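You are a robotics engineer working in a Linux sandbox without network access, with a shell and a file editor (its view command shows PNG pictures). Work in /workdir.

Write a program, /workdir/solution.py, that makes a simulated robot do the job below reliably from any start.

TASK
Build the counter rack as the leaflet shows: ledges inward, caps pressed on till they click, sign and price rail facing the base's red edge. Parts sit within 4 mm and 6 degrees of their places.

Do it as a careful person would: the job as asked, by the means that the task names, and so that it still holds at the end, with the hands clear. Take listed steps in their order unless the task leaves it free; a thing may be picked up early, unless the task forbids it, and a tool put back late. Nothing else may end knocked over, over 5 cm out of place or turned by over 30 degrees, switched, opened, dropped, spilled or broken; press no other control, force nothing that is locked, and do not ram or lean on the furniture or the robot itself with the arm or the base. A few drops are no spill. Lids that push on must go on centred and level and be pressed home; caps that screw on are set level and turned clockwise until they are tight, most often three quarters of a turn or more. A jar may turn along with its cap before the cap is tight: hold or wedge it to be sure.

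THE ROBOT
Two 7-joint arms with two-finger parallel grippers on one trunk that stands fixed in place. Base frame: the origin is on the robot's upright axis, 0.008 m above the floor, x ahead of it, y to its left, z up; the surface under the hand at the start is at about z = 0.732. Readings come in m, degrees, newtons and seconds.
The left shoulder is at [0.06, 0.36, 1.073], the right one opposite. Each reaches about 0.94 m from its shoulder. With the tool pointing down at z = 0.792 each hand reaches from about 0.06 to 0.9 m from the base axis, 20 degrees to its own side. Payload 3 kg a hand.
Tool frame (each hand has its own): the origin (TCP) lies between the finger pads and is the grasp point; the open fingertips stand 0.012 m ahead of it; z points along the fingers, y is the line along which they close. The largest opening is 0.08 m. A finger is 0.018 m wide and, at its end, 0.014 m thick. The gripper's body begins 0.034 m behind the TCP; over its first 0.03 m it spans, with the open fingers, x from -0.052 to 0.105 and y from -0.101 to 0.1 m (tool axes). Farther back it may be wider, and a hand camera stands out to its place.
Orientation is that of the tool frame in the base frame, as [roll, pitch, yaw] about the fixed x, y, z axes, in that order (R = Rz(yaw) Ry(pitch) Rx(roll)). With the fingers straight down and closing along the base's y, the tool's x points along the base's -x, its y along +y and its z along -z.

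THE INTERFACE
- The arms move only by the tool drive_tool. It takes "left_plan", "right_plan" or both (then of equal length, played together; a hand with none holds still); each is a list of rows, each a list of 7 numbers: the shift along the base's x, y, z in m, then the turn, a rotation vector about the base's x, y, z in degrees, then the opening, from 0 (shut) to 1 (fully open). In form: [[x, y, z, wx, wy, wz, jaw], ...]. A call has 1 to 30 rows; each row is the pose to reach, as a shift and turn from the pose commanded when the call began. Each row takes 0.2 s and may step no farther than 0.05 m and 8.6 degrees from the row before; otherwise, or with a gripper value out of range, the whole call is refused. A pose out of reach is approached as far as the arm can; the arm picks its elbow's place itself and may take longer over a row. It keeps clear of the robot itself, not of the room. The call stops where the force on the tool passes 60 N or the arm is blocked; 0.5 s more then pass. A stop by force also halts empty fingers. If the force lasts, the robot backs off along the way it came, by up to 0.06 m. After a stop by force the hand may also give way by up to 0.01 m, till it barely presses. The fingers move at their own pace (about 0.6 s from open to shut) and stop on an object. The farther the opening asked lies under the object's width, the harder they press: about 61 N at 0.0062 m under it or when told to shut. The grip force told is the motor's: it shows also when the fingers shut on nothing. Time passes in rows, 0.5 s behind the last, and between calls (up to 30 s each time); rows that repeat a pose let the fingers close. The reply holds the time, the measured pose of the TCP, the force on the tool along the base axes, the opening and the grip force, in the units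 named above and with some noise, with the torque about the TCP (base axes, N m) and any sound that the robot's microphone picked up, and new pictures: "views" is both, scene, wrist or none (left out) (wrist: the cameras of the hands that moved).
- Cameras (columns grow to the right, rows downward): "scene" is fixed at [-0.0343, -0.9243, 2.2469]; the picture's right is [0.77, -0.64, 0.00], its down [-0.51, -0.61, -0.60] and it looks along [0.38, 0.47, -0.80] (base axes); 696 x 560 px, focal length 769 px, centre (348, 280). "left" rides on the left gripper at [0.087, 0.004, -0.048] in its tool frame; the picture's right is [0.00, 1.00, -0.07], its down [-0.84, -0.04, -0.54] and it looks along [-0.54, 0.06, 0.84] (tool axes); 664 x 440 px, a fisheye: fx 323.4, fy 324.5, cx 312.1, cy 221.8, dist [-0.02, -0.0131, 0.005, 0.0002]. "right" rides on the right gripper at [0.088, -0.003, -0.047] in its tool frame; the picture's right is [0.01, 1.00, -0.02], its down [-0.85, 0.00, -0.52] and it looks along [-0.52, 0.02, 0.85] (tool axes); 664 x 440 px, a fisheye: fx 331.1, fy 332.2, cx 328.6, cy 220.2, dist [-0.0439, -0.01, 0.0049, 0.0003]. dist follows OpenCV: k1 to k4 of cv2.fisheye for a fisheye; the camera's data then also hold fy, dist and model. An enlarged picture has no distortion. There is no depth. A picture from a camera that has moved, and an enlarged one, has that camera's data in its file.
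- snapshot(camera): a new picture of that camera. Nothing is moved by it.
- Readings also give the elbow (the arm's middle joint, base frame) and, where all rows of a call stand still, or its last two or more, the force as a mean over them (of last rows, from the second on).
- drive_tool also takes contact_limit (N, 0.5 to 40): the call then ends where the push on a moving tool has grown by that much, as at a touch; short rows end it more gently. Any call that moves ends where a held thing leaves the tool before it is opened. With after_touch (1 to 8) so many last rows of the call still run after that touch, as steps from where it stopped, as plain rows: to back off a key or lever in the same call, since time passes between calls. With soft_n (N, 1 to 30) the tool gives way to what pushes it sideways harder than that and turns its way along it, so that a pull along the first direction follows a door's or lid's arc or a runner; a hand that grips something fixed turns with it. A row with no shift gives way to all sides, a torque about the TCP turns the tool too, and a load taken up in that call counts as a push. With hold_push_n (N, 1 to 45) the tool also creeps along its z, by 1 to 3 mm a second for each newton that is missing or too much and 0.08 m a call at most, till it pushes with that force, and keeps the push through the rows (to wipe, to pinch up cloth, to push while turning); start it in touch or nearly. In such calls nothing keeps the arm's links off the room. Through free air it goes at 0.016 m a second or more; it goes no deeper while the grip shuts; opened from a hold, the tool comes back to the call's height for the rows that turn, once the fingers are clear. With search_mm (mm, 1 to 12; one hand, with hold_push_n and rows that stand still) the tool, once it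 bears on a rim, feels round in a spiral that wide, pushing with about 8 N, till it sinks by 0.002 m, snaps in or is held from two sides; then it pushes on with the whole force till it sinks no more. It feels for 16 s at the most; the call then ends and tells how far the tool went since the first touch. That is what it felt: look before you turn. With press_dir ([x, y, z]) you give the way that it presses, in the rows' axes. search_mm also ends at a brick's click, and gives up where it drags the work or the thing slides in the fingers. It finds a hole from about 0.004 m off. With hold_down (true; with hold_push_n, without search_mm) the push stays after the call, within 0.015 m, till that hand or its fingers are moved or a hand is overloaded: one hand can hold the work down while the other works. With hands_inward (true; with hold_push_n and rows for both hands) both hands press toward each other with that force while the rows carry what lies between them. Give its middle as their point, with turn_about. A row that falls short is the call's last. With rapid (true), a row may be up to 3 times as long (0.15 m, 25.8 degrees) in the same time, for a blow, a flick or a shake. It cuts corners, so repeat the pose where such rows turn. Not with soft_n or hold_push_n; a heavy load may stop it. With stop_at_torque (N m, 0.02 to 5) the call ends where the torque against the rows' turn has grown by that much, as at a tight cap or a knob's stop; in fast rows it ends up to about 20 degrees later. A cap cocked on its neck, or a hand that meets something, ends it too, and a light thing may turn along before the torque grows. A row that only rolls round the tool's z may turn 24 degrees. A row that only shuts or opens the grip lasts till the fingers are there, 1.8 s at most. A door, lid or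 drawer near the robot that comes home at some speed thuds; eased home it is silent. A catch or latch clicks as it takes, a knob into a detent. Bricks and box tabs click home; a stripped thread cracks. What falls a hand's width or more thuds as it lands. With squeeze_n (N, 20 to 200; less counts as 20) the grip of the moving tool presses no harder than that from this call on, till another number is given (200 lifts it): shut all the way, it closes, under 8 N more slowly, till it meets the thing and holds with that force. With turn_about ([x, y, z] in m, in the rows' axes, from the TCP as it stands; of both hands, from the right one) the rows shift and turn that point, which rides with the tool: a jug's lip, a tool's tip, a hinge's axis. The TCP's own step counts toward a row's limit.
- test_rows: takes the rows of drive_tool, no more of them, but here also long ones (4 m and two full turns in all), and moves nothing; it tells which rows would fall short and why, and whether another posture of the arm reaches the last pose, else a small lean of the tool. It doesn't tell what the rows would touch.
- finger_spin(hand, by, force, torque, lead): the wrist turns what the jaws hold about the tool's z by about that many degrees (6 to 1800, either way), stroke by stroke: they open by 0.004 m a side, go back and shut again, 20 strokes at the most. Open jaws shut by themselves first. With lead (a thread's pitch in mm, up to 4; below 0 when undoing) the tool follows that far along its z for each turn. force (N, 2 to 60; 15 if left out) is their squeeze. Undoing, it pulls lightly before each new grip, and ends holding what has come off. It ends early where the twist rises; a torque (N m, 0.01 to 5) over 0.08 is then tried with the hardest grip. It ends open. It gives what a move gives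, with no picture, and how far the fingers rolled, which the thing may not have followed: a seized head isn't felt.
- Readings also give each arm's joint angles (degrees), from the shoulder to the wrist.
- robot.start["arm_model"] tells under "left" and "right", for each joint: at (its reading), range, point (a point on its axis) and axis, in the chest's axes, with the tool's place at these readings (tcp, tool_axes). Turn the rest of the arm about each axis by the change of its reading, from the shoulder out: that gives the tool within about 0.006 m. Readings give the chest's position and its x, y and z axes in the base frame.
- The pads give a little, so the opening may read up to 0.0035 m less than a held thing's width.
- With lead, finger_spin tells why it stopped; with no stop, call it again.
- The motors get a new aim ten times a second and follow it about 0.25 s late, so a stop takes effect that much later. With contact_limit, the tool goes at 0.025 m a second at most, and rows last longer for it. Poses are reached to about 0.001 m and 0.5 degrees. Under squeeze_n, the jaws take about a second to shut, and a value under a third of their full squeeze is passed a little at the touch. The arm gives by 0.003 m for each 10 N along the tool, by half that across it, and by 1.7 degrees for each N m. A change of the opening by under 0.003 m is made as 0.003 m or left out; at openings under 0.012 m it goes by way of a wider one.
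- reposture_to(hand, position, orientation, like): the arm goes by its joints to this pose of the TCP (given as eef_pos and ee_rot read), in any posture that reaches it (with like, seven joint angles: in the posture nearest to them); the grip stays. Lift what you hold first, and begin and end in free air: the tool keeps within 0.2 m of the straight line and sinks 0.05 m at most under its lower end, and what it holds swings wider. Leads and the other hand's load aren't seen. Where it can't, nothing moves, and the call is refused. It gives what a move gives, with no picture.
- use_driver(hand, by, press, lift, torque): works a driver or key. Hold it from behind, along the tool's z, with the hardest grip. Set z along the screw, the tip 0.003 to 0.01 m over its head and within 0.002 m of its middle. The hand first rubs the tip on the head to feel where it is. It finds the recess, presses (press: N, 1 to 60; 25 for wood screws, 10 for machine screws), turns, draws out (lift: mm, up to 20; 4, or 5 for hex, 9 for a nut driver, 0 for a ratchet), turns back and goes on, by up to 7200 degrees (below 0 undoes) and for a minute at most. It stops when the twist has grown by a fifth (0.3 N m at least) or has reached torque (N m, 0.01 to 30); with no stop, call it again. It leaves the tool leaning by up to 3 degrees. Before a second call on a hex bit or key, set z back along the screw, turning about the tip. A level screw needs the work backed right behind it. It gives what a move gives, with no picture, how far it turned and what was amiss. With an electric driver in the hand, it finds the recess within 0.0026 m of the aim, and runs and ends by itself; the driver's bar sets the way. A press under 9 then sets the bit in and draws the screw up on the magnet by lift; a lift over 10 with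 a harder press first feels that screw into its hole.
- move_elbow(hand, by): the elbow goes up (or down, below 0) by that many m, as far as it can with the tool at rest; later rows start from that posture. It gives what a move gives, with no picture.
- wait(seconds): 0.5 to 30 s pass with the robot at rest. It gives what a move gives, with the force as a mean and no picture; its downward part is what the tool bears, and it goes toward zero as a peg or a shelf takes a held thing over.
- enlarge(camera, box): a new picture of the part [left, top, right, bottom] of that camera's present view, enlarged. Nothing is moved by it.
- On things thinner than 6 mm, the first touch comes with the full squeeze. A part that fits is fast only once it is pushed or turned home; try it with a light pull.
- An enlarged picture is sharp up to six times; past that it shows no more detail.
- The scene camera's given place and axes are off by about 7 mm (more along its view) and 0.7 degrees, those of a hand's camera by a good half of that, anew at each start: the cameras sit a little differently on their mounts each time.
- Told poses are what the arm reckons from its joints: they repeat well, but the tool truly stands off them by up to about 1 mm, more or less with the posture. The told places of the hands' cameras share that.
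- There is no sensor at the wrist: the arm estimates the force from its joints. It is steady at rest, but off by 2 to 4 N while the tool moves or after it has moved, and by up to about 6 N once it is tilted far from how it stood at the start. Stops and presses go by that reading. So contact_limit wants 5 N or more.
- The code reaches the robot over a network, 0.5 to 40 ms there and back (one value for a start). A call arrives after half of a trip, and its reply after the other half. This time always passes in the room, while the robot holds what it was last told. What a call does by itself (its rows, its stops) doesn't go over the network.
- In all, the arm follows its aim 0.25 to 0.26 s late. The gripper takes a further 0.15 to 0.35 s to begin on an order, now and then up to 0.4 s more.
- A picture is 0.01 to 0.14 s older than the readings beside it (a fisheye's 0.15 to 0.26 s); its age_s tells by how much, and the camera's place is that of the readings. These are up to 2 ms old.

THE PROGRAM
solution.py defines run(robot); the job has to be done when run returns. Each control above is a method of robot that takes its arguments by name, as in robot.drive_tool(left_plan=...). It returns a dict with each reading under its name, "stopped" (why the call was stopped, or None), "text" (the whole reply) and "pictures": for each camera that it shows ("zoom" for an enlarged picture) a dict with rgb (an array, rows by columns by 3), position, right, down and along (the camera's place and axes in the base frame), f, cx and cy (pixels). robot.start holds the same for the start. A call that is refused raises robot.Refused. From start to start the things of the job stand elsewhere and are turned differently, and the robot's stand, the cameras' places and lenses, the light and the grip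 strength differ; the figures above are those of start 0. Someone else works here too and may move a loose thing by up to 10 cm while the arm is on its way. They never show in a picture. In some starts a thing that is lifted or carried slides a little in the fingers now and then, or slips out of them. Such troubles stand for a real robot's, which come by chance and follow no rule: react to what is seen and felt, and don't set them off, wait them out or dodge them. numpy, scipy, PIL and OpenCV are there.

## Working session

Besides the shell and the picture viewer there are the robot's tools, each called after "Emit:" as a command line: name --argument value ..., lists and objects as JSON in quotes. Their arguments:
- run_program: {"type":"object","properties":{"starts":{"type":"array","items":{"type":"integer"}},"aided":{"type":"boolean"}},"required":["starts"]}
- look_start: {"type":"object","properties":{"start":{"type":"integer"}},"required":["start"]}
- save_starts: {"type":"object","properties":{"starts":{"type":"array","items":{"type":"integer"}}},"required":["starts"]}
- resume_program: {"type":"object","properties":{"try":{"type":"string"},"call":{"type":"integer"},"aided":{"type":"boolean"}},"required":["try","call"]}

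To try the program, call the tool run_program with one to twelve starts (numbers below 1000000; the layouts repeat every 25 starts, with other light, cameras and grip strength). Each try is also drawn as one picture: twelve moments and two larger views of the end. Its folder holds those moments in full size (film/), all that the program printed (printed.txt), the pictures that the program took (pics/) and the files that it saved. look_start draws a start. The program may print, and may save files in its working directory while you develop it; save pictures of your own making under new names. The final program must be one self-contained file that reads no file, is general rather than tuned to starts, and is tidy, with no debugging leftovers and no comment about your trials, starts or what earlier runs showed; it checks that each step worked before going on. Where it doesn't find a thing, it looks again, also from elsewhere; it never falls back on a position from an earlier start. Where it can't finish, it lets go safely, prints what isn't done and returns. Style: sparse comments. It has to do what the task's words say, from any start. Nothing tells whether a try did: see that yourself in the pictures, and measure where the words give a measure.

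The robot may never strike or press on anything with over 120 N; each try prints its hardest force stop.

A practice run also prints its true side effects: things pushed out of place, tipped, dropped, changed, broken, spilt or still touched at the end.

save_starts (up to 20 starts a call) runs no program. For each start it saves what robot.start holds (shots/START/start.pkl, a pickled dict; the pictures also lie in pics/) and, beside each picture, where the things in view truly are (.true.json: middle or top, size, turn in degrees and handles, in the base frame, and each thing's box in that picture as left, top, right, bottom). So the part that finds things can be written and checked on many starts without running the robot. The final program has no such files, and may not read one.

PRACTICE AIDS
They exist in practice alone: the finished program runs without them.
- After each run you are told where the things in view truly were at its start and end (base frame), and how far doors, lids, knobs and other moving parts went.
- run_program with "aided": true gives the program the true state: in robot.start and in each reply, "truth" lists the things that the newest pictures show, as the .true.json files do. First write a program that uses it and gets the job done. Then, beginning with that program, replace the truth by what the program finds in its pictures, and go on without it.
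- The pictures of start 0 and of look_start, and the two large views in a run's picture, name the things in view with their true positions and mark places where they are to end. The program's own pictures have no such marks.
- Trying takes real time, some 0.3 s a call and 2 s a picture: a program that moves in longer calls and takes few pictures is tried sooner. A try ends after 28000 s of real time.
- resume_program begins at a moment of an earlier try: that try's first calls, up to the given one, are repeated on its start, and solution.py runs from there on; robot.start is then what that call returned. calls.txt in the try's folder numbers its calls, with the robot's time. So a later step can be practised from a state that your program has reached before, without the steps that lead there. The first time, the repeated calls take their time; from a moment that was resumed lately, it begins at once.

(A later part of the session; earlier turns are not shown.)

```bash
cd /workdir && cat src/c_find.py src/c_hunt.py
```

```text
# ---------------------------------------------------------------- finding things

def ramp(value, none, full):
    return np.clip((value - none) / (full - none), 0, 1)


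def tint_map(view, tint):
    """How well each pixel has the tint, from 0 to 255."""
    if tint not in view.cache:
        colour = log_colour(cv2.GaussianBlur(view.rgb, (0, 0), 0.7))
        red, blue, _ = np.moveaxis(colour, -1, 0)
        redder, bluer, lighter = np.moveaxis(colour - wood_colour(colour[::6, ::6]), -1, 0)
        neutral = ramp(np.abs(red), 0.35, 0.2) * ramp(np.abs(blue), 0.45, 0.28)
        view.cache[tint] = np.uint8(255 * {
            "red": lambda: ramp(red, 0.45, 0.7) * ramp(redder, 0.25, 0.5),
            "orange": lambda: ramp(redder - 0.4 * bluer, 0.1, 0.27) * ramp(redder, -0.03, 0.1),
            "yellow": lambda: ramp(bluer, -0.12, -0.4) * ramp(redder, 0.4, 0.2),
            "green": lambda: ramp(red, 0, -0.3) * ramp(blue, 0.1, -0.1),
            "blue": lambda: ramp(blue - red, 0.15, 0.45) * ramp(blue, 0.05, 0.2),
            "black": lambda: neutral * ramp(lighter, -0.15, -0.45),
            "pale": lambda: neutral * ramp(lighter, -0.4, -0.05),
            "brown": lambda: ramp(red - blue, 0.2, 0.35) * ramp(red - blue, 1.9, 1.6),
        }[tint]())
        if tint in ("green", "yellow"):
            view.cache[tint] = cv2.dilate(view.cache[tint], np.ones((int(view.f[0] / 200) * 2 + 1,) * 2))
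    return view.cache[tint]


def tint_field(chart, views, z, tint):
    """The share of the views that show the tint at each place of a level."""
    laid = [chart.draw(view, z, tint_map(view, tint)) for view in views]
    return sum(image * valid / 255 for image, valid in laid) / np.maximum(sum(valid * 1.0 for _, valid in laid), 1)


def edge_field(chart, views, z):
    """Edges that the views agree on at a level, as complex numbers with twice their normal's angle."""
    total, count = 0, 0
    for view in views:
        sigma = 0.4 * chart.step * view.f[0] / max(view.eye[2] - z, 0.1)
        image, valid = chart.draw(view, z, cv2.GaussianBlur(toned(view) / np.float32(100), (0, 0), sigma))
        dx, dy = cv2.Sobel(image, -1, 0, 1), cv2.Sobel(image, -1, 1, 0)
        edges = ((dx + 1j * dy) ** 2).sum(-1)
        valid = ndimage.binary_erosion(valid)
        total, count = total + valid * edges / (np.abs(edges) + 90 ** 2), count + valid * 1.0
    return ndimage.gaussian_filter(total / np.maximum(count, min(len(views), 2)), 0.6)


def rectangles(chart, views, z, size, tint, count):
    """The likeliest places of a level rectangle with this tint, each with its score."""
    member, edges = tint_field(chart, views, z, tint), edge_field(chart, views, z)
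    if min(size) > 0.04:
        member = member * ramp(ndimage.uniform_filter(np.abs(edges), 5), 0.2, 0.0)
    half = np.array(size) / 2
    spread = [np.linspace(-k, k, int(np.clip(k / (4 * MM), 1, 7)) * 2 + 1)[1::2] for k in half]
    core = np.array(list(itertools.product(spread[0], spread[1][::3])))
    sides = [[(k, side * half[1]) for k in spread[0]] for side in (-1, 1)]
    sides += [[(side * half[0], k) for k in spread[1]] for side in (-1, 1)]
    weights = np.repeat(np.sqrt(half) * (-1, 1), 2) / (2 * np.sqrt(half).sum())
    cells = np.argwhere(ndimage.maximum_filter(member, 3 + int(min(half) / chart.step)) > 0.35)
    cells = cells[(cells % (1 + (min(size) > 0.04)) == 0).all(1)]
    score, best = np.zeros(len(cells)), np.zeros(len(cells))

    def read(field, points, angle):
        offsets = np.round(np.array(points) @ turn(EZ, angle)[:2, :2].T / chart.step).astype(int)
        return field.take((cells @ (chart.shape[1], 1))[:, None] + offsets @ (chart.shape[1], 1), mode="clip").mean(1)

    for angle in np.arange(0, 180, np.degrees(1.5 * chart.step / max(half))):
        outline = sum(w * read(edges, side, angle) for w, side in zip(weights, sides))
        value = (0.1 + (outline * np.exp(-2j * np.radians(angle))).real) * read(member, core, angle) ** 2
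        best[value > score], score = angle, np.maximum(score, value)
    found = []
    while len(found) < count and score.max(initial=0) > 0.03:
        k = np.argmax(score)
        T = upright(*chart.place(cells[k, ::-1]), 0, best[k])
        found.append((score[k], T))
        score[np.all(np.abs((cells - cells[k]) * chart.step @ T[:2, :2]) < half + 6 * MM, axis=1)] = 0
    return found


def print_vote(view, thing, others):
    front, faces = unit(thing.middle - view.eye) @ thing.pose[:3, 1], thing.kind.pieces[0][:, 1]
    y = faces.min() if front > 0 else faces.max()
    line = thing.world([(x, y, thing.kind.print_at * MM) for x in np.linspace(-0.06, 0.06, 80)])
    seen = in_sight(view, line, others)
    if seen.sum() <= 40 or abs(front) < 0.25:
        return 0.0
    shade = np.log(sample(view.rgb, view.project(line[seen]))[:, 1] + 12.0)
    return front * (2 * ramp(np.percentile(np.abs(shade[2:] - shade[:-2]), 70), 0.04, 0.11) - 1)


def hollow_vote(view, cap, others):
    inward = unit(cap.centre - view.eye) @ cap.pose[:3, 2]
    end = cap.world([np.array([x, y, 16 * (inward < 0)]) * MM for x, y in itertools.product(range(-7, 8), repeat=2)])
    if abs(inward) < 0.3 or not in_sight(view, end, others).all():
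        return 0.0
    dark, light = np.percentile(sample(toned(view), view.project(end)).mean(1), (5, 95))
    return inward * (2 * ramp(light / dark, 1.08, 1.26) - 1)


def ledge_vote(view, beam, others):
    """Goes by colour, as the beam's shadow can have the outline of a ledge."""
    strip = [(x * beam.kind.high[0], y * MM, 3.4 * MM) for x in np.linspace(-0.7, 0.7, 30) for y in (6, 9, 12)]
    vote = 0.0
    for sign, guess in ((1, beam), (-1, beam.turned(EZ, 180))):
        points = guess.world(strip)
        seen = in_sight(view, points, [*others, guess])
        if seen.sum() < 25:
            return 0.0
        vote += sign * sample(tint_map(view, beam.kind.tint), view.project(points[seen])).mean() / 255
    return vote * (abs(vote) > 0.25)


def faces_right(views, thing, others=()):
    """False if the views show the thing's print, hollow or ledge on the side that should be plain."""
    vote = {CAP: hollow_vote, RAIL: print_vote, SIGN: print_vote, LONG: ledge_vote, SHORT: ledge_vote}.get(thing.kind)
    return not vote or sum(vote(view, thing, [other for other in others if other is not thing]) for view in views) >= 0


def best_views(views, thing, others=(), count=5):
    """The views that show most of the thing."""
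    points = thing.world(thing.kind.skin[::len(thing.kind.skin) // 40])
    others = [other for other in others if other is not thing]
    worth = [in_sight(v, points, others).mean() ** 2 * v.f[0] / np.linalg.norm(v.eye - thing.centre) for v in views]
    return [views[k] for k in np.argsort(worth)[::-1][:count] if worth[k] > 0]


def overlap(a, b):
    if np.linalg.norm(a.centre - b.centre) > a.radius + b.radius:
        return False
    return (b.kind.gaps(b.local(a.world(a.kind.skin))) < 1.5 * MM).mean() > 0.25


def likeliest(views, guesses, others):
    """The support of the guess with most evidence for it, and that guess."""
    if not guesses:
        return 0.0, None
    total, count = np.transpose([edges_found(views, [guess], others) for guess in guesses])
    k = np.argmax(total - 0.55 * count)
    return total[k] / (count[k] + 0.5), guesses[k]


def best_fit(views, guesses, freedom=LEVEL, others=(), slack=4 * MM, about=None):
    for guess in guesses:
        fit_pose(views, guess, freedom, others, slack, about)
    return likeliest(views, [guess for guess in guesses if faces_right(views, guess, others)] or guesses, others)


def locate(chart, views, kind, scale, level, count=1, others=(), least=0.55):
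    """Up to `count` things of a kind that stand upright on a level."""
    main = kind.pieces[0] * scale
    size, rest = np.ptp(main, axis=0)[:2], shift(*-main.mean(0)[:2], level)
    yaws = QUARTERS[::1 if np.ptp(size) < MM else 2]
    found, tries = [], 0
    for score, T in rectangles(chart, views, level + main[:, 2].max(), size, kind.tint, count + 20):
        if tries > count + 5 or len(found) == count and found[-1][0] > score * (0.95 - 0.8 * least):
            break
        known = [*others, *(thing for _, thing in found)]
        guesses = [Thing(kind, T @ turn(EZ, yaw) @ rest, scale) for yaw in yaws[:len(yaws) // len(kind.symmetries)]]
        if any(overlap(guesses[0], other) for other in known):
            continue
        near, tries = best_views(views, guesses[0], known), tries + 1
        jogged = [guess.moved(T @ shift(x * MM, y * MM) @ inv(T) @ guess.pose) for guess in guesses
                  for x, y in ((0, 0), (7, 0), (-7, 0), (0, 4), (0, -4))]
        for guess in jogged:
            fit_pose(near, guess, others=known)
        worth, thing = likeliest(near, [guess for guess in jogged if faces_right(views, guess, known)], known)
        print('   located',kind.name,round(score,2),T[:2,3],round(worth,2))  #D
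        if worth > least and not any(overlap(thing, other) for other in known):
            found = sorted([*found, (score * (worth - 0.8 * least), thing)], key=first, reverse=True)[:count]
    return [thing for _, thing in found]


def size_up(views, base, level):
    """Fits the base's place and the scale that all parts share."""
    for slack in (10 * MM, 2 * MM):
        T, scale = upright(*base.pose[:2, 3], level, yaw_of(base.pose)), base.scale

        def arrange(x):
            base.pose, base.scale = T @ twist([x[0], x[1], 0, 0, 0, x[2]]), scale + x[3]

        fit(best_views(views, base, count=8), [base], arrange, (0.01, 0.01, 0.1, 0.05), slack=slack)


def find_leaflet(views, base):
    """The leaflet's board behind the base: the leaning plane on which the views agree about its print."""
    greys = [np.log(np.float32(view.rgb).mean(2) + 12) for view in views]
    prints = [np.tanh(25 * (cv2.GaussianBlur(grey, (0, 0), 3) - cv2.GaussianBlur(grey, (0, 0), 12))) for grey in greys]

    def lay_out(foot, images):
        chart = Chart((0.04, -0.56), (0.2, 0.56), 4 * MM, foot @ turn(EY, -90))
        shades, valid = map(np.array, zip(*(chart.draw(view, 0, image) for view, image in zip(views, images))))
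        return shades * valid, valid, chart.xy[0, :, 1]

    def agreement(foot):
        shades, valid, _ = lay_out(foot, prints)
        return ((shades.sum(0) ** 2 - (shades ** 2).sum(0)) / (valid.sum(0) + 2)).sum()

    foot = max((upright(base.corners[:, 0].max() + x, 0, base.pose[2, 3], yaw) @ turn(EY, 30)
                for x in np.arange(0.01, 0.22, 5 * MM) for yaw in range(-18, 19, 2)), key=agreement)
    shades, valid, y = lay_out(foot, greys)
    brightness = np.percentile(shades.sum(0) / np.maximum(valid.sum(0), 1), 90, axis=0)
    rise = ndimage.gaussian_filter1d(brightness, 1.5, order=1) * ndimage.binary_erosion(brightness > 0, iterations=8)
    widths = y - y[:, None]
    i, j = np.unravel_index(np.argmax((rise[:, None] - rise) * (np.abs(widths - 0.42) < 0.08)), widths.shape)
    return Thing(LEAFLET, foot @ shift(y=(y[i] + y[j]) / 2), widths[i, j] / 0.42)


def find_bench(views, level, things):
    """The bench top with its near, left and right sides."""
    chart = Chart((0.36, -0.9), (0.85, 0.9), 3 * MM)
    edges = edge_field(chart, views, level)
    used = np.concatenate([thing.corners[:, :2] for thing in things])

    def side(yaw):
        normal = turn(EZ, yaw)[:2, 0]
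        start = (used @ normal).max() + 3 * MM
        bins = np.clip((chart.xy @ normal - start) / chart.step + 1, 0, 130).astype(int)
        strength = ndimage.mean((edges * np.exp(-2j * np.radians(yaw))).real, bins, np.arange(1, bins.max() - 1))
        strength[np.bincount(bins.ravel())[1:-2] < 120] = 0
        return strength.max(), [*normal, start + chart.step * np.argmax(strength > 0.5 * strength.max())]

    yaw = max(np.arange(168, 192, 0.4), key=lambda yaw: side(yaw)[0])
    return Bench(level, [side(yaw + k)[1] for k in (0, 90, -90)])


# ---------------------------------------------------------------- finding things that lie anyhow

class Palette:
    """The colours that the things, the bench and the room beyond it have in this light."""

    SHRINK = 3

    def __init__(self, views, things, bench):
        self.bench, samples = bench, defaultdict(list)
        self.woods = {hand: np.median([wood_colour(log_colour(v.rgb[::6, ::6])) for v in views if v.hand == hand], axis=0)
                      for hand in HANDS}
        for view in views:
            colours, layers = self.colours(view), self.layers(view, things)
            tops = np.max(list(layers.values()), axis=0)
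            for name, layer in layers.items():
                samples[name].append(colours[ndimage.binary_erosion(layer == tops)])
        samples = {name: np.concatenate(found)[::sum(map(len, found)) // 600 + 1] for name, found in samples.items()}
        # Turned to the light, the rail's label is as white as the leaflet's paper.
        samples[RAIL.name] = [*samples[RAIL.name], *sorted(samples[LEAFLET.name], key=lambda colour: -colour[2])[:40]]
        self.trees = {name: KDTree(found) for name, found in samples.items()}

    def colours(self, view):
        small = cv2.resize(view.rgb, None, fx=1 / self.SHRINK, fy=1 / self.SHRINK, interpolation=cv2.INTER_AREA)
        return (log_colour(small) - self.woods[view.hand]) / (0.04, 0.05, 0.4)

    def layers(self, view, things, height=np.max):
        """For each kind, a shrunk picture of how high it stands where it should show."""
        shape = np.int32(np.round(view.size[::-1] / self.SHRINK))
        ground = view.on_level(self.SHRINK * np.stack(np.indices(shape)[::-1], axis=-1) + 1, self.bench.level)
        on_bench = (self.bench.margin(ground) > 6 * MM) & (ground[..., 0] < 1.05)
        layers = defaultdict(lambda: np.zeros(shape), bench=on_bench * MM, room=~on_bench * MM)
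        pieces = [(thing.kind.name, thing.world(piece)) for thing in things for piece in thing.kind.pieces]
        for name, piece in sorted(pieces, key=lambda k: height(k[1][:, 2])):
            if np.any((piece - view.eye) @ view.pose[:3, 2] > 0.01):
                uv = np.clip((view.project(piece) - 1) / self.SHRINK, -1e4, 1e4)
                cv2.fillConvexPoly(layers[name], cv2.convexHull(np.int32(uv.round())), height(piece[:, 2]))
        return layers

    def likeness(self, name, colours):
        return (self.trees[name].query(colours, [4], eps=0.3, distance_upper_bound=9)[0][..., 0] + 0.4) ** -3

    def votes(self, view, kind, things):
        """For each pixel: whether it looks more like the kind than like what should show there, and that one's heights."""
        colours, layers = self.colours(view), self.layers(view, [*things, *view.blockers])
        tops, feet = (np.max(list(k.values()), axis=0) for k in (layers, self.layers(view, things, np.min)))
        wanted, expected = self.likeness(kind.name, colours), np.full(tops.shape, 0.008)
        for name, layer in layers.items():
            near = ndimage.binary_dilation(layer, iterations=2)
            expected[near] = np.maximum(expected[near], self.likeness(name, colours[near]))
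        return cv2.resize(np.float32(np.dstack([(wanted - expected) / (wanted + expected), tops, feet])), view.size)


class Haze:
    """How much the views speak for a thing of a kind, besides the known ones, at each point over the bench."""

    def __init__(self, palette, chart, views, kind, known):
        self.step, self.level = chart.step, palette.bench.level
        self.low = np.append(chart.low, self.level - chart.step)
        levels = self.low[2] + np.arange(0, 0.27, chart.step)
        total, count = np.zeros((2, len(levels), *chart.shape), np.float32)
        for view in views:
            votes = palette.votes(view, kind, known)
            for k, z in enumerate(levels):
                laid, valid = chart.draw(view, z, votes)
                vote, top, foot = np.moveaxis(laid, 2, 0)
                valid &= np.where(vote > 0, foot - 2 * MM, top) < z
                total[k] += valid * np.minimum(vote, 2 * vote)
                count[k] += valid
        inner = np.moveaxis((total - 1) / (count + 1), 0, 2)[1:-1, 1:-1, 1:-1]
        self.field = np.pad(inner, 1, constant_values=-2)

    def at(self, points):
        cells = np.clip(np.rint((points - self.low) / self.step).astype(int), 0, np.array(self.field.shape) - 1)
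        return self.field[cells[..., 0], cells[..., 1], cells[..., 2]]

    def depth(self, thing):
        return self.at(thing.world(0.95 * thing.kind.skin + 0.05 * thing.kind.centre)).mean()

    def guesses(self, kind, scale, count):
        """Unlike poses in which the thing lies deepest in the haze, found by trial and error."""
        dice = np.random.default_rng(0)
        points = 0.95 * scale * (dice.choice(kind.skin, 70) - kind.centre)
        cells = np.argwhere(self.field > min(0.5 * self.field.max(), self.field.max() - 0.1))
        places = self.low + self.step * dice.choice(cells, (250, 1))
        attitudes = np.tile(np.eye(3), (250, 1, 1, 1))
        for spread in np.geomspace(2, 0.03, 22):
            turns = Rotation.from_rotvec(spread * dice.normal(size=(30, 3)) * dice.random((30, 3))).as_matrix()
            shifts = dice.normal(size=(30, 3)) * dice.random((30, 1)) * (2 * MM + 0.3 * min(spread, 0.5) * kind.radius)
            places = np.hstack([places, places + shifts])
            attitudes = np.hstack([attitudes, attitudes @ turns])
            worth = self.at(places[:, :, None] + points @ attitudes.swapaxes(2, 3)).mean(2)
            best = np.arange(len(worth))[:, None], worth.argmax(1)[:, None]
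            places, attitudes = places[best], attitudes[best]
        found = []
        for k in np.argsort(-worth.max(1)):
            guess = Thing(kind, pose(attitudes[k, 0], places[k, 0]) @ pose(at=-scale * kind.centre), scale)
            if len(found) < count and all(np.abs(guess.corners - other.corners).max() > 0.012 for other in found):
                found.append(guess)
        return found


def lookalikes(thing):
    """The poses in which the thing fills much the same space."""
    if thing.kind is CAP:
        return [thing.turned(EX, roll) for roll in QUARTERS] + [thing.turned(EY, pitch) for pitch in (90, 270)]
    yaws = QUARTERS if thing.kind is POST else (0, 180)
    upended = [thing.turned(EX, 180)]
    if thing.kind is POST:
        upended.append(thing.moved(thing.frame(z=sum(TIERS) + 11.5) @ turn(EX, 180)))
    return [guess.turned(EZ, yaw) for guess in (thing, *upended) for yaw in yaws]


def at_rest(thing, level):
    """The poses in which the thing would lie flat in much the same place: on the level, if it is that low."""
    found = []
    axes = thing.pose[:3, :3].T
    heading = min(axes, key=lambda axis: abs(axis[2])) if thing.kind is CAP else thing.kind.length @ axes
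    for rest, yaw in itertools.product(thing.kind.resting_poses(), QUARTERS if thing.kind is CAP else (0, 180)):
        T = upright(*thing.middle[:2], level, yaw + np.degrees(np.arctan2(heading[1], heading[0])))
        guess = thing.moved(T @ pose(rest[:3, :3], rest[:3, 3] * thing.scale))
        above = thing.centre[2] - guess.centre[2]
        found.append(guess.moved(raised(guess.pose, above * (above > 7 * MM))))
    return found


ANYHOW = (5, 5, 5, 15, 15, 15)


def hunt(haze, views, thing, known, hints=()):
    """The likeliest pose of a thing in the haze, and how well the views bear it out."""
    kind = thing.kind
    guesses = haze.guesses(kind, thing.scale, 8)
    hints = [hint for hint in map(thing.moved, hints) if haze.depth(hint) > haze.depth(guesses[0]) - 0.5]
    views = best_views(views, guesses[0], known)

    def fitted(guesses, slack=4 * MM, freedom=ANYHOW):
        for guess in guesses:
            guess = guess.moved(guess.pose)
            fit_pose(views, guess, freedom, known, slack)
            yield guess

    def best_of(*guesses):
        return likeliest(views, [k for k in guesses if k.corners[:, 2].min() > haze.level - 4 * MM] or guesses, known)

    _, best = best_of(*fitted(guesses + hints, 6 * MM), *fitted(hints, 1.5 * MM))
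    for _ in range(2):
        rolled = [best.turned(kind.length, roll) for roll in (-40, -20, 20, 40)]
        slid = [best.moved(best.pose @ pose(at=by * MM * kind.length)) for by in (-14, -7, 7, 14)]
        jogged = [best.moved(pose(at=by * MM * axis) @ best.pose) for by in (-6, 6) for axis in np.eye(3)]
        flat = at_rest(best, haze.level)
        _, best = best_of(best, *fitted(lookalikes(best) + rolled + slid + jogged + flat), *fitted(flat, freedom=LEVEL))
    guesses = [best, *fitted(lookalikes(best))]
    worth, best = best_of(*[guess for guess in guesses if faces_right(views, guess, known)] or guesses)
    print('   hunt',kind.name,'%.2f %.2f'%(worth,haze.depth(best)),best.centre,round(tilt_of(best.pose)),'low %.1f'%(1e3*(best.corners[:,2].min()-haze.level)))  #D
    best.pose = raised(best.pose, max(haze.level - best.corners[:, 2].min(), 0))
    return worth + 0.6 * min(haze.depth(best) + 0.2, 0), best
```

```bash
cd /workdir && cat src/g_cell.py
```

```text
# ---------------------------------------------------------------- moving about and keeping stock

# Where a hand looks (x, y to its own side, height over the bench), from how far, and its yaw and pitch.
SURVEY = ((0.72, 0.52, 0, 0.45, 0, 10), (0.80, 0.47, 0.13, 0.38, 30, 0), (0.82, 0.38, 0.13, 0.38, 0, -3),
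          (0.80, 0.33, 0.13, 0.38, -35, -3), (0.70, 0.22, 0, 0.48, 0, 20), (0.74, -0.02, 0, 0.45, -20, 3),
          (0.62, 0.10, 0, 0.34, -90, 25), (0.60, 0.22, 0, 0.36, -170, 25), (0.66, 0.32, 0, 0.42, -90, 0),
          (0.62, 0.34, 0, 0.36, 70, 15))
STOCK = ((POST, 4, 12), (LONG, 4, 0), (SHORT, 4, 0), (BOARD, 2, 0), (CAP, 4, 0), (RAIL, 1, 18), (SIGN, 1, 18))
IN_REACH = (0.43, -0.85), (1.02, 0.75)
CLEAR = 0.55


def clearness(thing):
    """The support from which a loose thing counts as seen; less for one that has been doubted wrongly."""
    return (CLEAR if thing.kind in (BASE, BOARD) else 0.72) - thing.credit


def rocked(thing, by):
    """A copy of the thing and, if it sits on its channel, copies tipped either way."""
    ridge = thing.frame(z=13)
    leans = (0, -by, by) if thing.kind in (SIGN, RAIL) and tilt_of(thing.pose) < 12 else [0]
    return [thing.moved(ridge @ turn(EX, lean) @ inv(ridge) @ thing.pose) for lean in leans]


class Cell:
    """The two arms, and what is known of the things on the bench."""

    def __init__(self, robot):
        self.robot, self.arms = robot, [Arm(robot, hand) for hand in HANDS]
        self.bench, self.scale = Bench(0.74, [(-1, 0, 0)]), 1.0
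        self.stock, self.rack, self.palette = [], None, None
        self.sweeps = itertools.cycle(((0, 0), (-0.02, 12), (0.01, -12)))

    @property
    def things(self):
        return [thing for thing in self.stock if not thing.lost]

    @property
    def lost(self):
        return [thing for thing in self.stock if thing.lost]

    @property
    def loose(self):
        return [thing for thing in self.besides(*self.rack.things, *(arm.held for arm in self.arms)) if thing.kind.tint]

    def besides(self, *things):
        return [thing for thing in self.things if thing not in things]

    def riders(self, thing):
        return self.rack.things if thing is self.rack.base else [thing]

    def relocate(self, thing, place):
        motion = place @ inv(thing.pose)
        for rider in self.riders(thing):
            rider.pose = motion @ rider.pose

    def other(self, arm):
        return self.arms[arm is self.arms[0]]

    def nearer_arm(self, point):
        return min(self.arms, key=lambda arm: np.linalg.norm(arm.shoulder - point) - bool(arm.held))

    def room(self, *without, parts=()):
        return Room([*self.besides(*without, *(arm.held for arm in self.arms)), *parts], self.bench)

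    def follow(self, arm, goal, parts=()):
        distance, angle = apart(arm.aim, arm.pose)
        if distance > 2 * MM or angle > 1:
            arm.aim = arm.pose
        way = self.room(parts=[*parts, *self.other(arm).parts]).route(arm, arm.aim, goal)
        if way is None:
            raise Trouble(f"the {arm.hand} arm has no clear way")
        for corner in way:
            arm.swing(corner)

    def travel(self, arm, goal):
        other = self.other(arm)
        if other.jaw and not other.stands_at(other.lookout):
            self.park(other)
        self.follow(arm, goal)

    def park(self, arm):
        home = tool_pose((0.38, arm.side * 0.55, 1.1))
        if not arm.stands_at(home):
            self.follow(arm, home)

    def is_free(self, room, arm, tool):
        return min(room.finger_gap(tool, 0.08), room.arm_gap(arm, tool)) >= AMPLE

    def watch(self, arm, points):
        """Pictures of the points on the rack, from the hand itself and from the other one, which looks from aside."""
        other = self.other(arm)
        if not other.stands_at(other.lookout):
            target, room = self.rack.base.frame(z=160)[:3, 3], self.room(parts=arm.parts)
            poses = [other.viewpoint(target, distance, -other.side * yaw, pitch)
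                     for yaw in (45, 55, 65, 75) for pitch in (-25, -15, -5) for distance in (0.52, 0.58)]
            other.lookout = next((T for T in poses if other.strain(T) < 0.6 and self.is_free(room, other, T)), poses[-1])
            self.follow(other, other.lookout)
            other.open_wide()
        return self.look_together(arm, points)

    def look_together(self, arm, points):
        arm.rest_for()
        other = self.other(arm)
        other.read(arm.reply)
        near, far = arm.look(points), other.look(points)
        near.blockers, far.blockers = other.parts, arm.parts
        return [near, far]

    def glance(self, arm, points=None):
        arm.rest_for()
        return arm.look(points)

    def inspect(self, points, count, distance, parts=()):
        """Pictures of the points from several sides."""
        target, room, views = (points.min(0) + points.max(0)) / 2, self.room(parts=parts), []
        arm = self.nearer_arm(target)
        self.park(self.other(arm))
        poses = np.array([arm.viewpoint(target, distance * far, yaw, pitch)
                          for far in (1, 1.25, 1.6) for yaw in range(0, 360, 20) for pitch in (-15, 0, 15)])
        eyes = (poses @ arm.camera)[:, :3, 3] - target
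        strain = arm.strain(poses)
        cost = np.where(strain < 0.7, strain / 3 + np.linalg.norm(eyes, axis=1) / distance - unit(eyes)[:, 2], np.inf)
        while len(views) < count:
            spins = arm.posture(poses).spin - arm.posture(arm.aim).spin
            k = np.argmin(cost + np.abs(spins) / 250 + 2 * np.linalg.norm((poses - arm.aim)[:, :3, 3], axis=1))
            if cost[k] == np.inf:
                raise Trouble("there is no free place to look from")
            cost[k] = np.inf
            if self.is_free(room, arm, poses[k]):
                self.follow(arm, poses[k], parts)
                arm.open_wide()
                views.append(self.glance(arm, points))
                views[-1].blockers = [arm.held.moved(arm.held.pose)] if arm.held else []
                cost += 3 * ramp(unit(eyes) @ unit(eyes[k]), 0.78, 1)
        return views

    def sweep(self):
        """Pictures of the whole bench, from other places each time."""
        views, (back, turned) = [], next(self.sweeps)
        for arm in self.arms:
            self.park(self.other(arm))
            for x, y, z, distance, yaw, pitch in SURVEY:
                target = np.array([x + back, arm.side * y, self.bench.level + z])
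                goal = arm.viewpoint(target, distance, arm.side * yaw + turned, pitch)
                if arm.strain(goal) < 1 and self.is_free(self.room(), arm, goal):
                    self.follow(arm, goal)
                    arm.open_wide()
                    views.append(self.glance(arm))
        return views

    def survey(self):
        views, calibration = self.sweep(), Calibration(self.bench.level)
        calibration.improve(views, Chart(*IN_REACH, 1.4 * MM), 24, 1.5 * MM)
        chart = Chart(*IN_REACH, 2 * MM)
        bases = locate(chart, views, BASE, 0.98, calibration.level, least=0.2)
        if not bases:
            raise Trouble("the base is not in sight")
        base = bases[0]
        size_up(views, base, calibration.level)
        boards = locate(chart, views, BOARD, base.scale, calibration.level, 2, bases)
        calibration.improve(views, Chart(*IN_REACH, 0.8 * MM), 5, 0.2 * MM, bases + boards)
        for arm in self.arms:
            arm.mount, arm.offsets = calibration.errors(arm.hand)
        size_up(views, base, calibration.level)
        level, self.scale, self.rack = calibration.level, base.scale, Rack(base)
        self.stock = [base, find_leaflet(views, base)]
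        for kind, count, height in STOCK:
            found = locate(chart, views, kind, self.scale, level + height * MM * self.scale, count, self.things)
            if not found:
                raise Trouble(f"no {kind.name} is in sight")
            self.stock += found
            for _ in range(count - len(found)):
                self.stock.append(found[0].moved(found[0].pose))
                self.stock[-1].lost = True
            if kind is POST:
                middle = np.mean([post.pose[:2, 3] for post in found], axis=0)
                self.stock.append(Thing(POST_STAND, upright(*middle, level, yaw_of(found[0].pose)), self.scale))
            if height:
                self.stock += [Thing(POST_CUP if kind is POST else SIGN_STAND, t.pose, self.scale) for t in found]
        for thing in self.loose:
            thing.lost = support(best_views(views, thing, self.things), [thing], self.things) < clearness(thing)
        self.bench = find_bench(views, level, self.loose)
        posts = [thing for thing in self.loose if thing.kind is POST]
        close = self.inspect(np.concatenate([post.corners for post in posts]), 2, 0.3)
        for post in posts * 2:
            self.confirm(close, post)
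        clear = {thing.kind for thing in self.things}
        self.palette = Palette(views, self.things + [thing for thing in self.lost if thing.kind not in clear], self.bench)

    def confirm(self, views, thing):
        """Refits a loose thing, also which way round it stands; False if the views don't show it there or close by."""
        others = self.besides(thing)
        guesses = [thing.turned(EZ, yaw) for yaw in {POST: QUARTERS, LONG: (0, 180), SHORT: (0, 180)}.get(thing.kind, [0])]
        worth, best = best_fit(views, guesses, (2, 2, 0, 0, 0, 2), others, 3 * MM)
        if worth < 0.8:
            jogged = [tipped.moved(shift(x * MM, y * MM) @ tipped.pose) for guess in guesses for tipped in rocked(guess, 5)
                      for x, y in itertools.product(range(-14, 15, 7), repeat=2)]
            new_worth, new = best_fit(views, jogged, others=others, slack=5 * MM)
            print('   jogged',round(worth,2),round(new_worth,2),(new.pose-thing.pose)[:2,3]*1e3)  #D
            taken = any(overlap(new, twin) for twin in others if twin.kind is new.kind)
            if new_worth > max(worth + 0.1, 0.78) and not taken:
                worth, best = new_worth, new
        print('   confirm',thing.kind.name,round(worth,2),(best.pose-thing.pose)[:2,3]*1e3,round(apart(thing.pose,best.pose)[1],2))  #D
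        if worth < clearness(thing):
            return False
        self.relocate(thing, best.pose)
        return True

    def shows(self, views, thing):
        """Whether the views would show enough of the thing to judge it."""
        points = thing.world(thing.kind.skin[::len(thing.kind.skin) // 40])
        shares = [in_sight(view, points, self.besides(thing), -0.5 * MM).mean() for view in views]
        return sum(share for share in shares if share > 0.4) > 1.2

    def search(self, thing):
        """Looks for a lost thing where it was last, then all over the bench, and checks on the things round it."""
        spot = np.append(thing.centre[:2], self.bench.level + 0.07)
        views = self.inspect(spot + box(0.17, 0.17, 0.07), 4, 0.34)
        if not self.recognise(views, thing, Chart(spot - 0.3, spot + 0.3, 3 * MM)):
            views += self.sweep()
            if not self.recognise(views, thing, Chart(*IN_REACH, 4 * MM)):
                if all(other.taken_from is other.home for other in self.stock):
                    self.palette = None
                raise Trouble(f"a {thing.kind.name} is nowhere to be seen")
        for other in self.loose:
            if other is not thing and self.shows(views, other):
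                other.lost = not self.confirm(best_views(views, other, self.things), other)

    def recognise(self, views, thing, chart):
        """Finds the thing in the views and makes sure of it from close by, which adds to the views."""
        known = self.besides(*self.riders(thing))
        seats = [seat for seat in self.rack.open_seats() if seat.kind is thing.kind]
        hints = [thing.pose, thing.taken_from, *(seat.place() for seat in seats)]
        worth, seen = hunt(Haze(self.palette, chart, views, thing.kind, known), views, thing, known, hints)
        if worth < 0.35:
            return False
        parts = [rider.moved(seen.pose @ inv(thing.pose) @ rider.pose) for rider in self.riders(thing)]
        points = np.concatenate([seen.corners + offset for offset in box(0.012, 0.012, 0.0)])
        close = self.inspect(points, 3, 0.19 + seen.radius / 2, parts)
        chart = Chart(points.min(0) - 0.06, points.max(0) + 0.06, 2 * MM)
        haze = Haze(self.palette, chart, close + best_views(views, seen, known, 3), thing.kind, known)
        views += close
        worth, seen = hunt(haze, views, thing, known, [seen.pose, *hints])
        stayed = np.abs(seen.corners - thing.corners).max() < 3 * MM
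        thing.credit = min(thing.credit + 0.06, 0.18) if stayed else 0.0
        if worth < (CLEAR + clearness(thing)) / 2:
            return False
        if thing is self.rack.base:
            seen.pose = upright(*seen.pose[:2, 3], self.bench.level, yaw_of(seen.pose))
        self.relocate(thing, seen.pose)
        thing.lost = False
        for seat in seats:
            if seat.kind is not CAP and seat.holds(thing):
                seat.thing, thing.pose = thing, seat.nearest(thing)
        return True

    def check_seat(self, views, seat):
        """Whether the views show the seat's part sitting in it."""
        thing, others = seat.thing, self.besides(seat.thing)
        worth, seen = best_fit(views, rocked(thing, 4), (2, 2, 2, 1.5, 1.5, 1.5), others)
        D=inv(seat.nearest(seen))@seen.pose;print('   seated',seat.name,round(worth,2),D[:3,3]*1e3,np.degrees(rotvec(D[:3,:3])),faces_right(views, seen, others),"tilt %.1f"%tilt_of(seen.pose))  #D
        seat.tilt = tilt_of(seen.pose)
        return worth >= CLEAR and seat.holds(seen) and faces_right(views, seen, others)

    def check_rack(self, count):
        """Looks the rack over, refits it and gives up the parts that don't sit in their seats."""
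        views = self.inspect(self.rack.corners, count, 0.3)
        before=self.rack.base.pose  #D
        worth = self.rack.track(views, self.things, 8 * MM)
        print('   rack',round(worth,2),(self.rack.base.pose-before)[:2,3]*1e3,round(apart(self.rack.base.pose,before)[1],2))  #D
        if worth < CLEAR:
            self.rack.base.lost = True
            raise Trouble("the rack is not where it was")
        self.rack.take_up_play(views, self.things)
        for seat in self.rack.seats[::-1]:
            if seat.thing and seat.kind is not CAP and self.shows(views, seat.thing) and not self.check_seat(views, seat):
                if self.rack.bears_nothing(seat):
                    seat.thing.lost, seat.thing = True, None
                    raise Trouble(f"the {seat.name} does not sit right")
```

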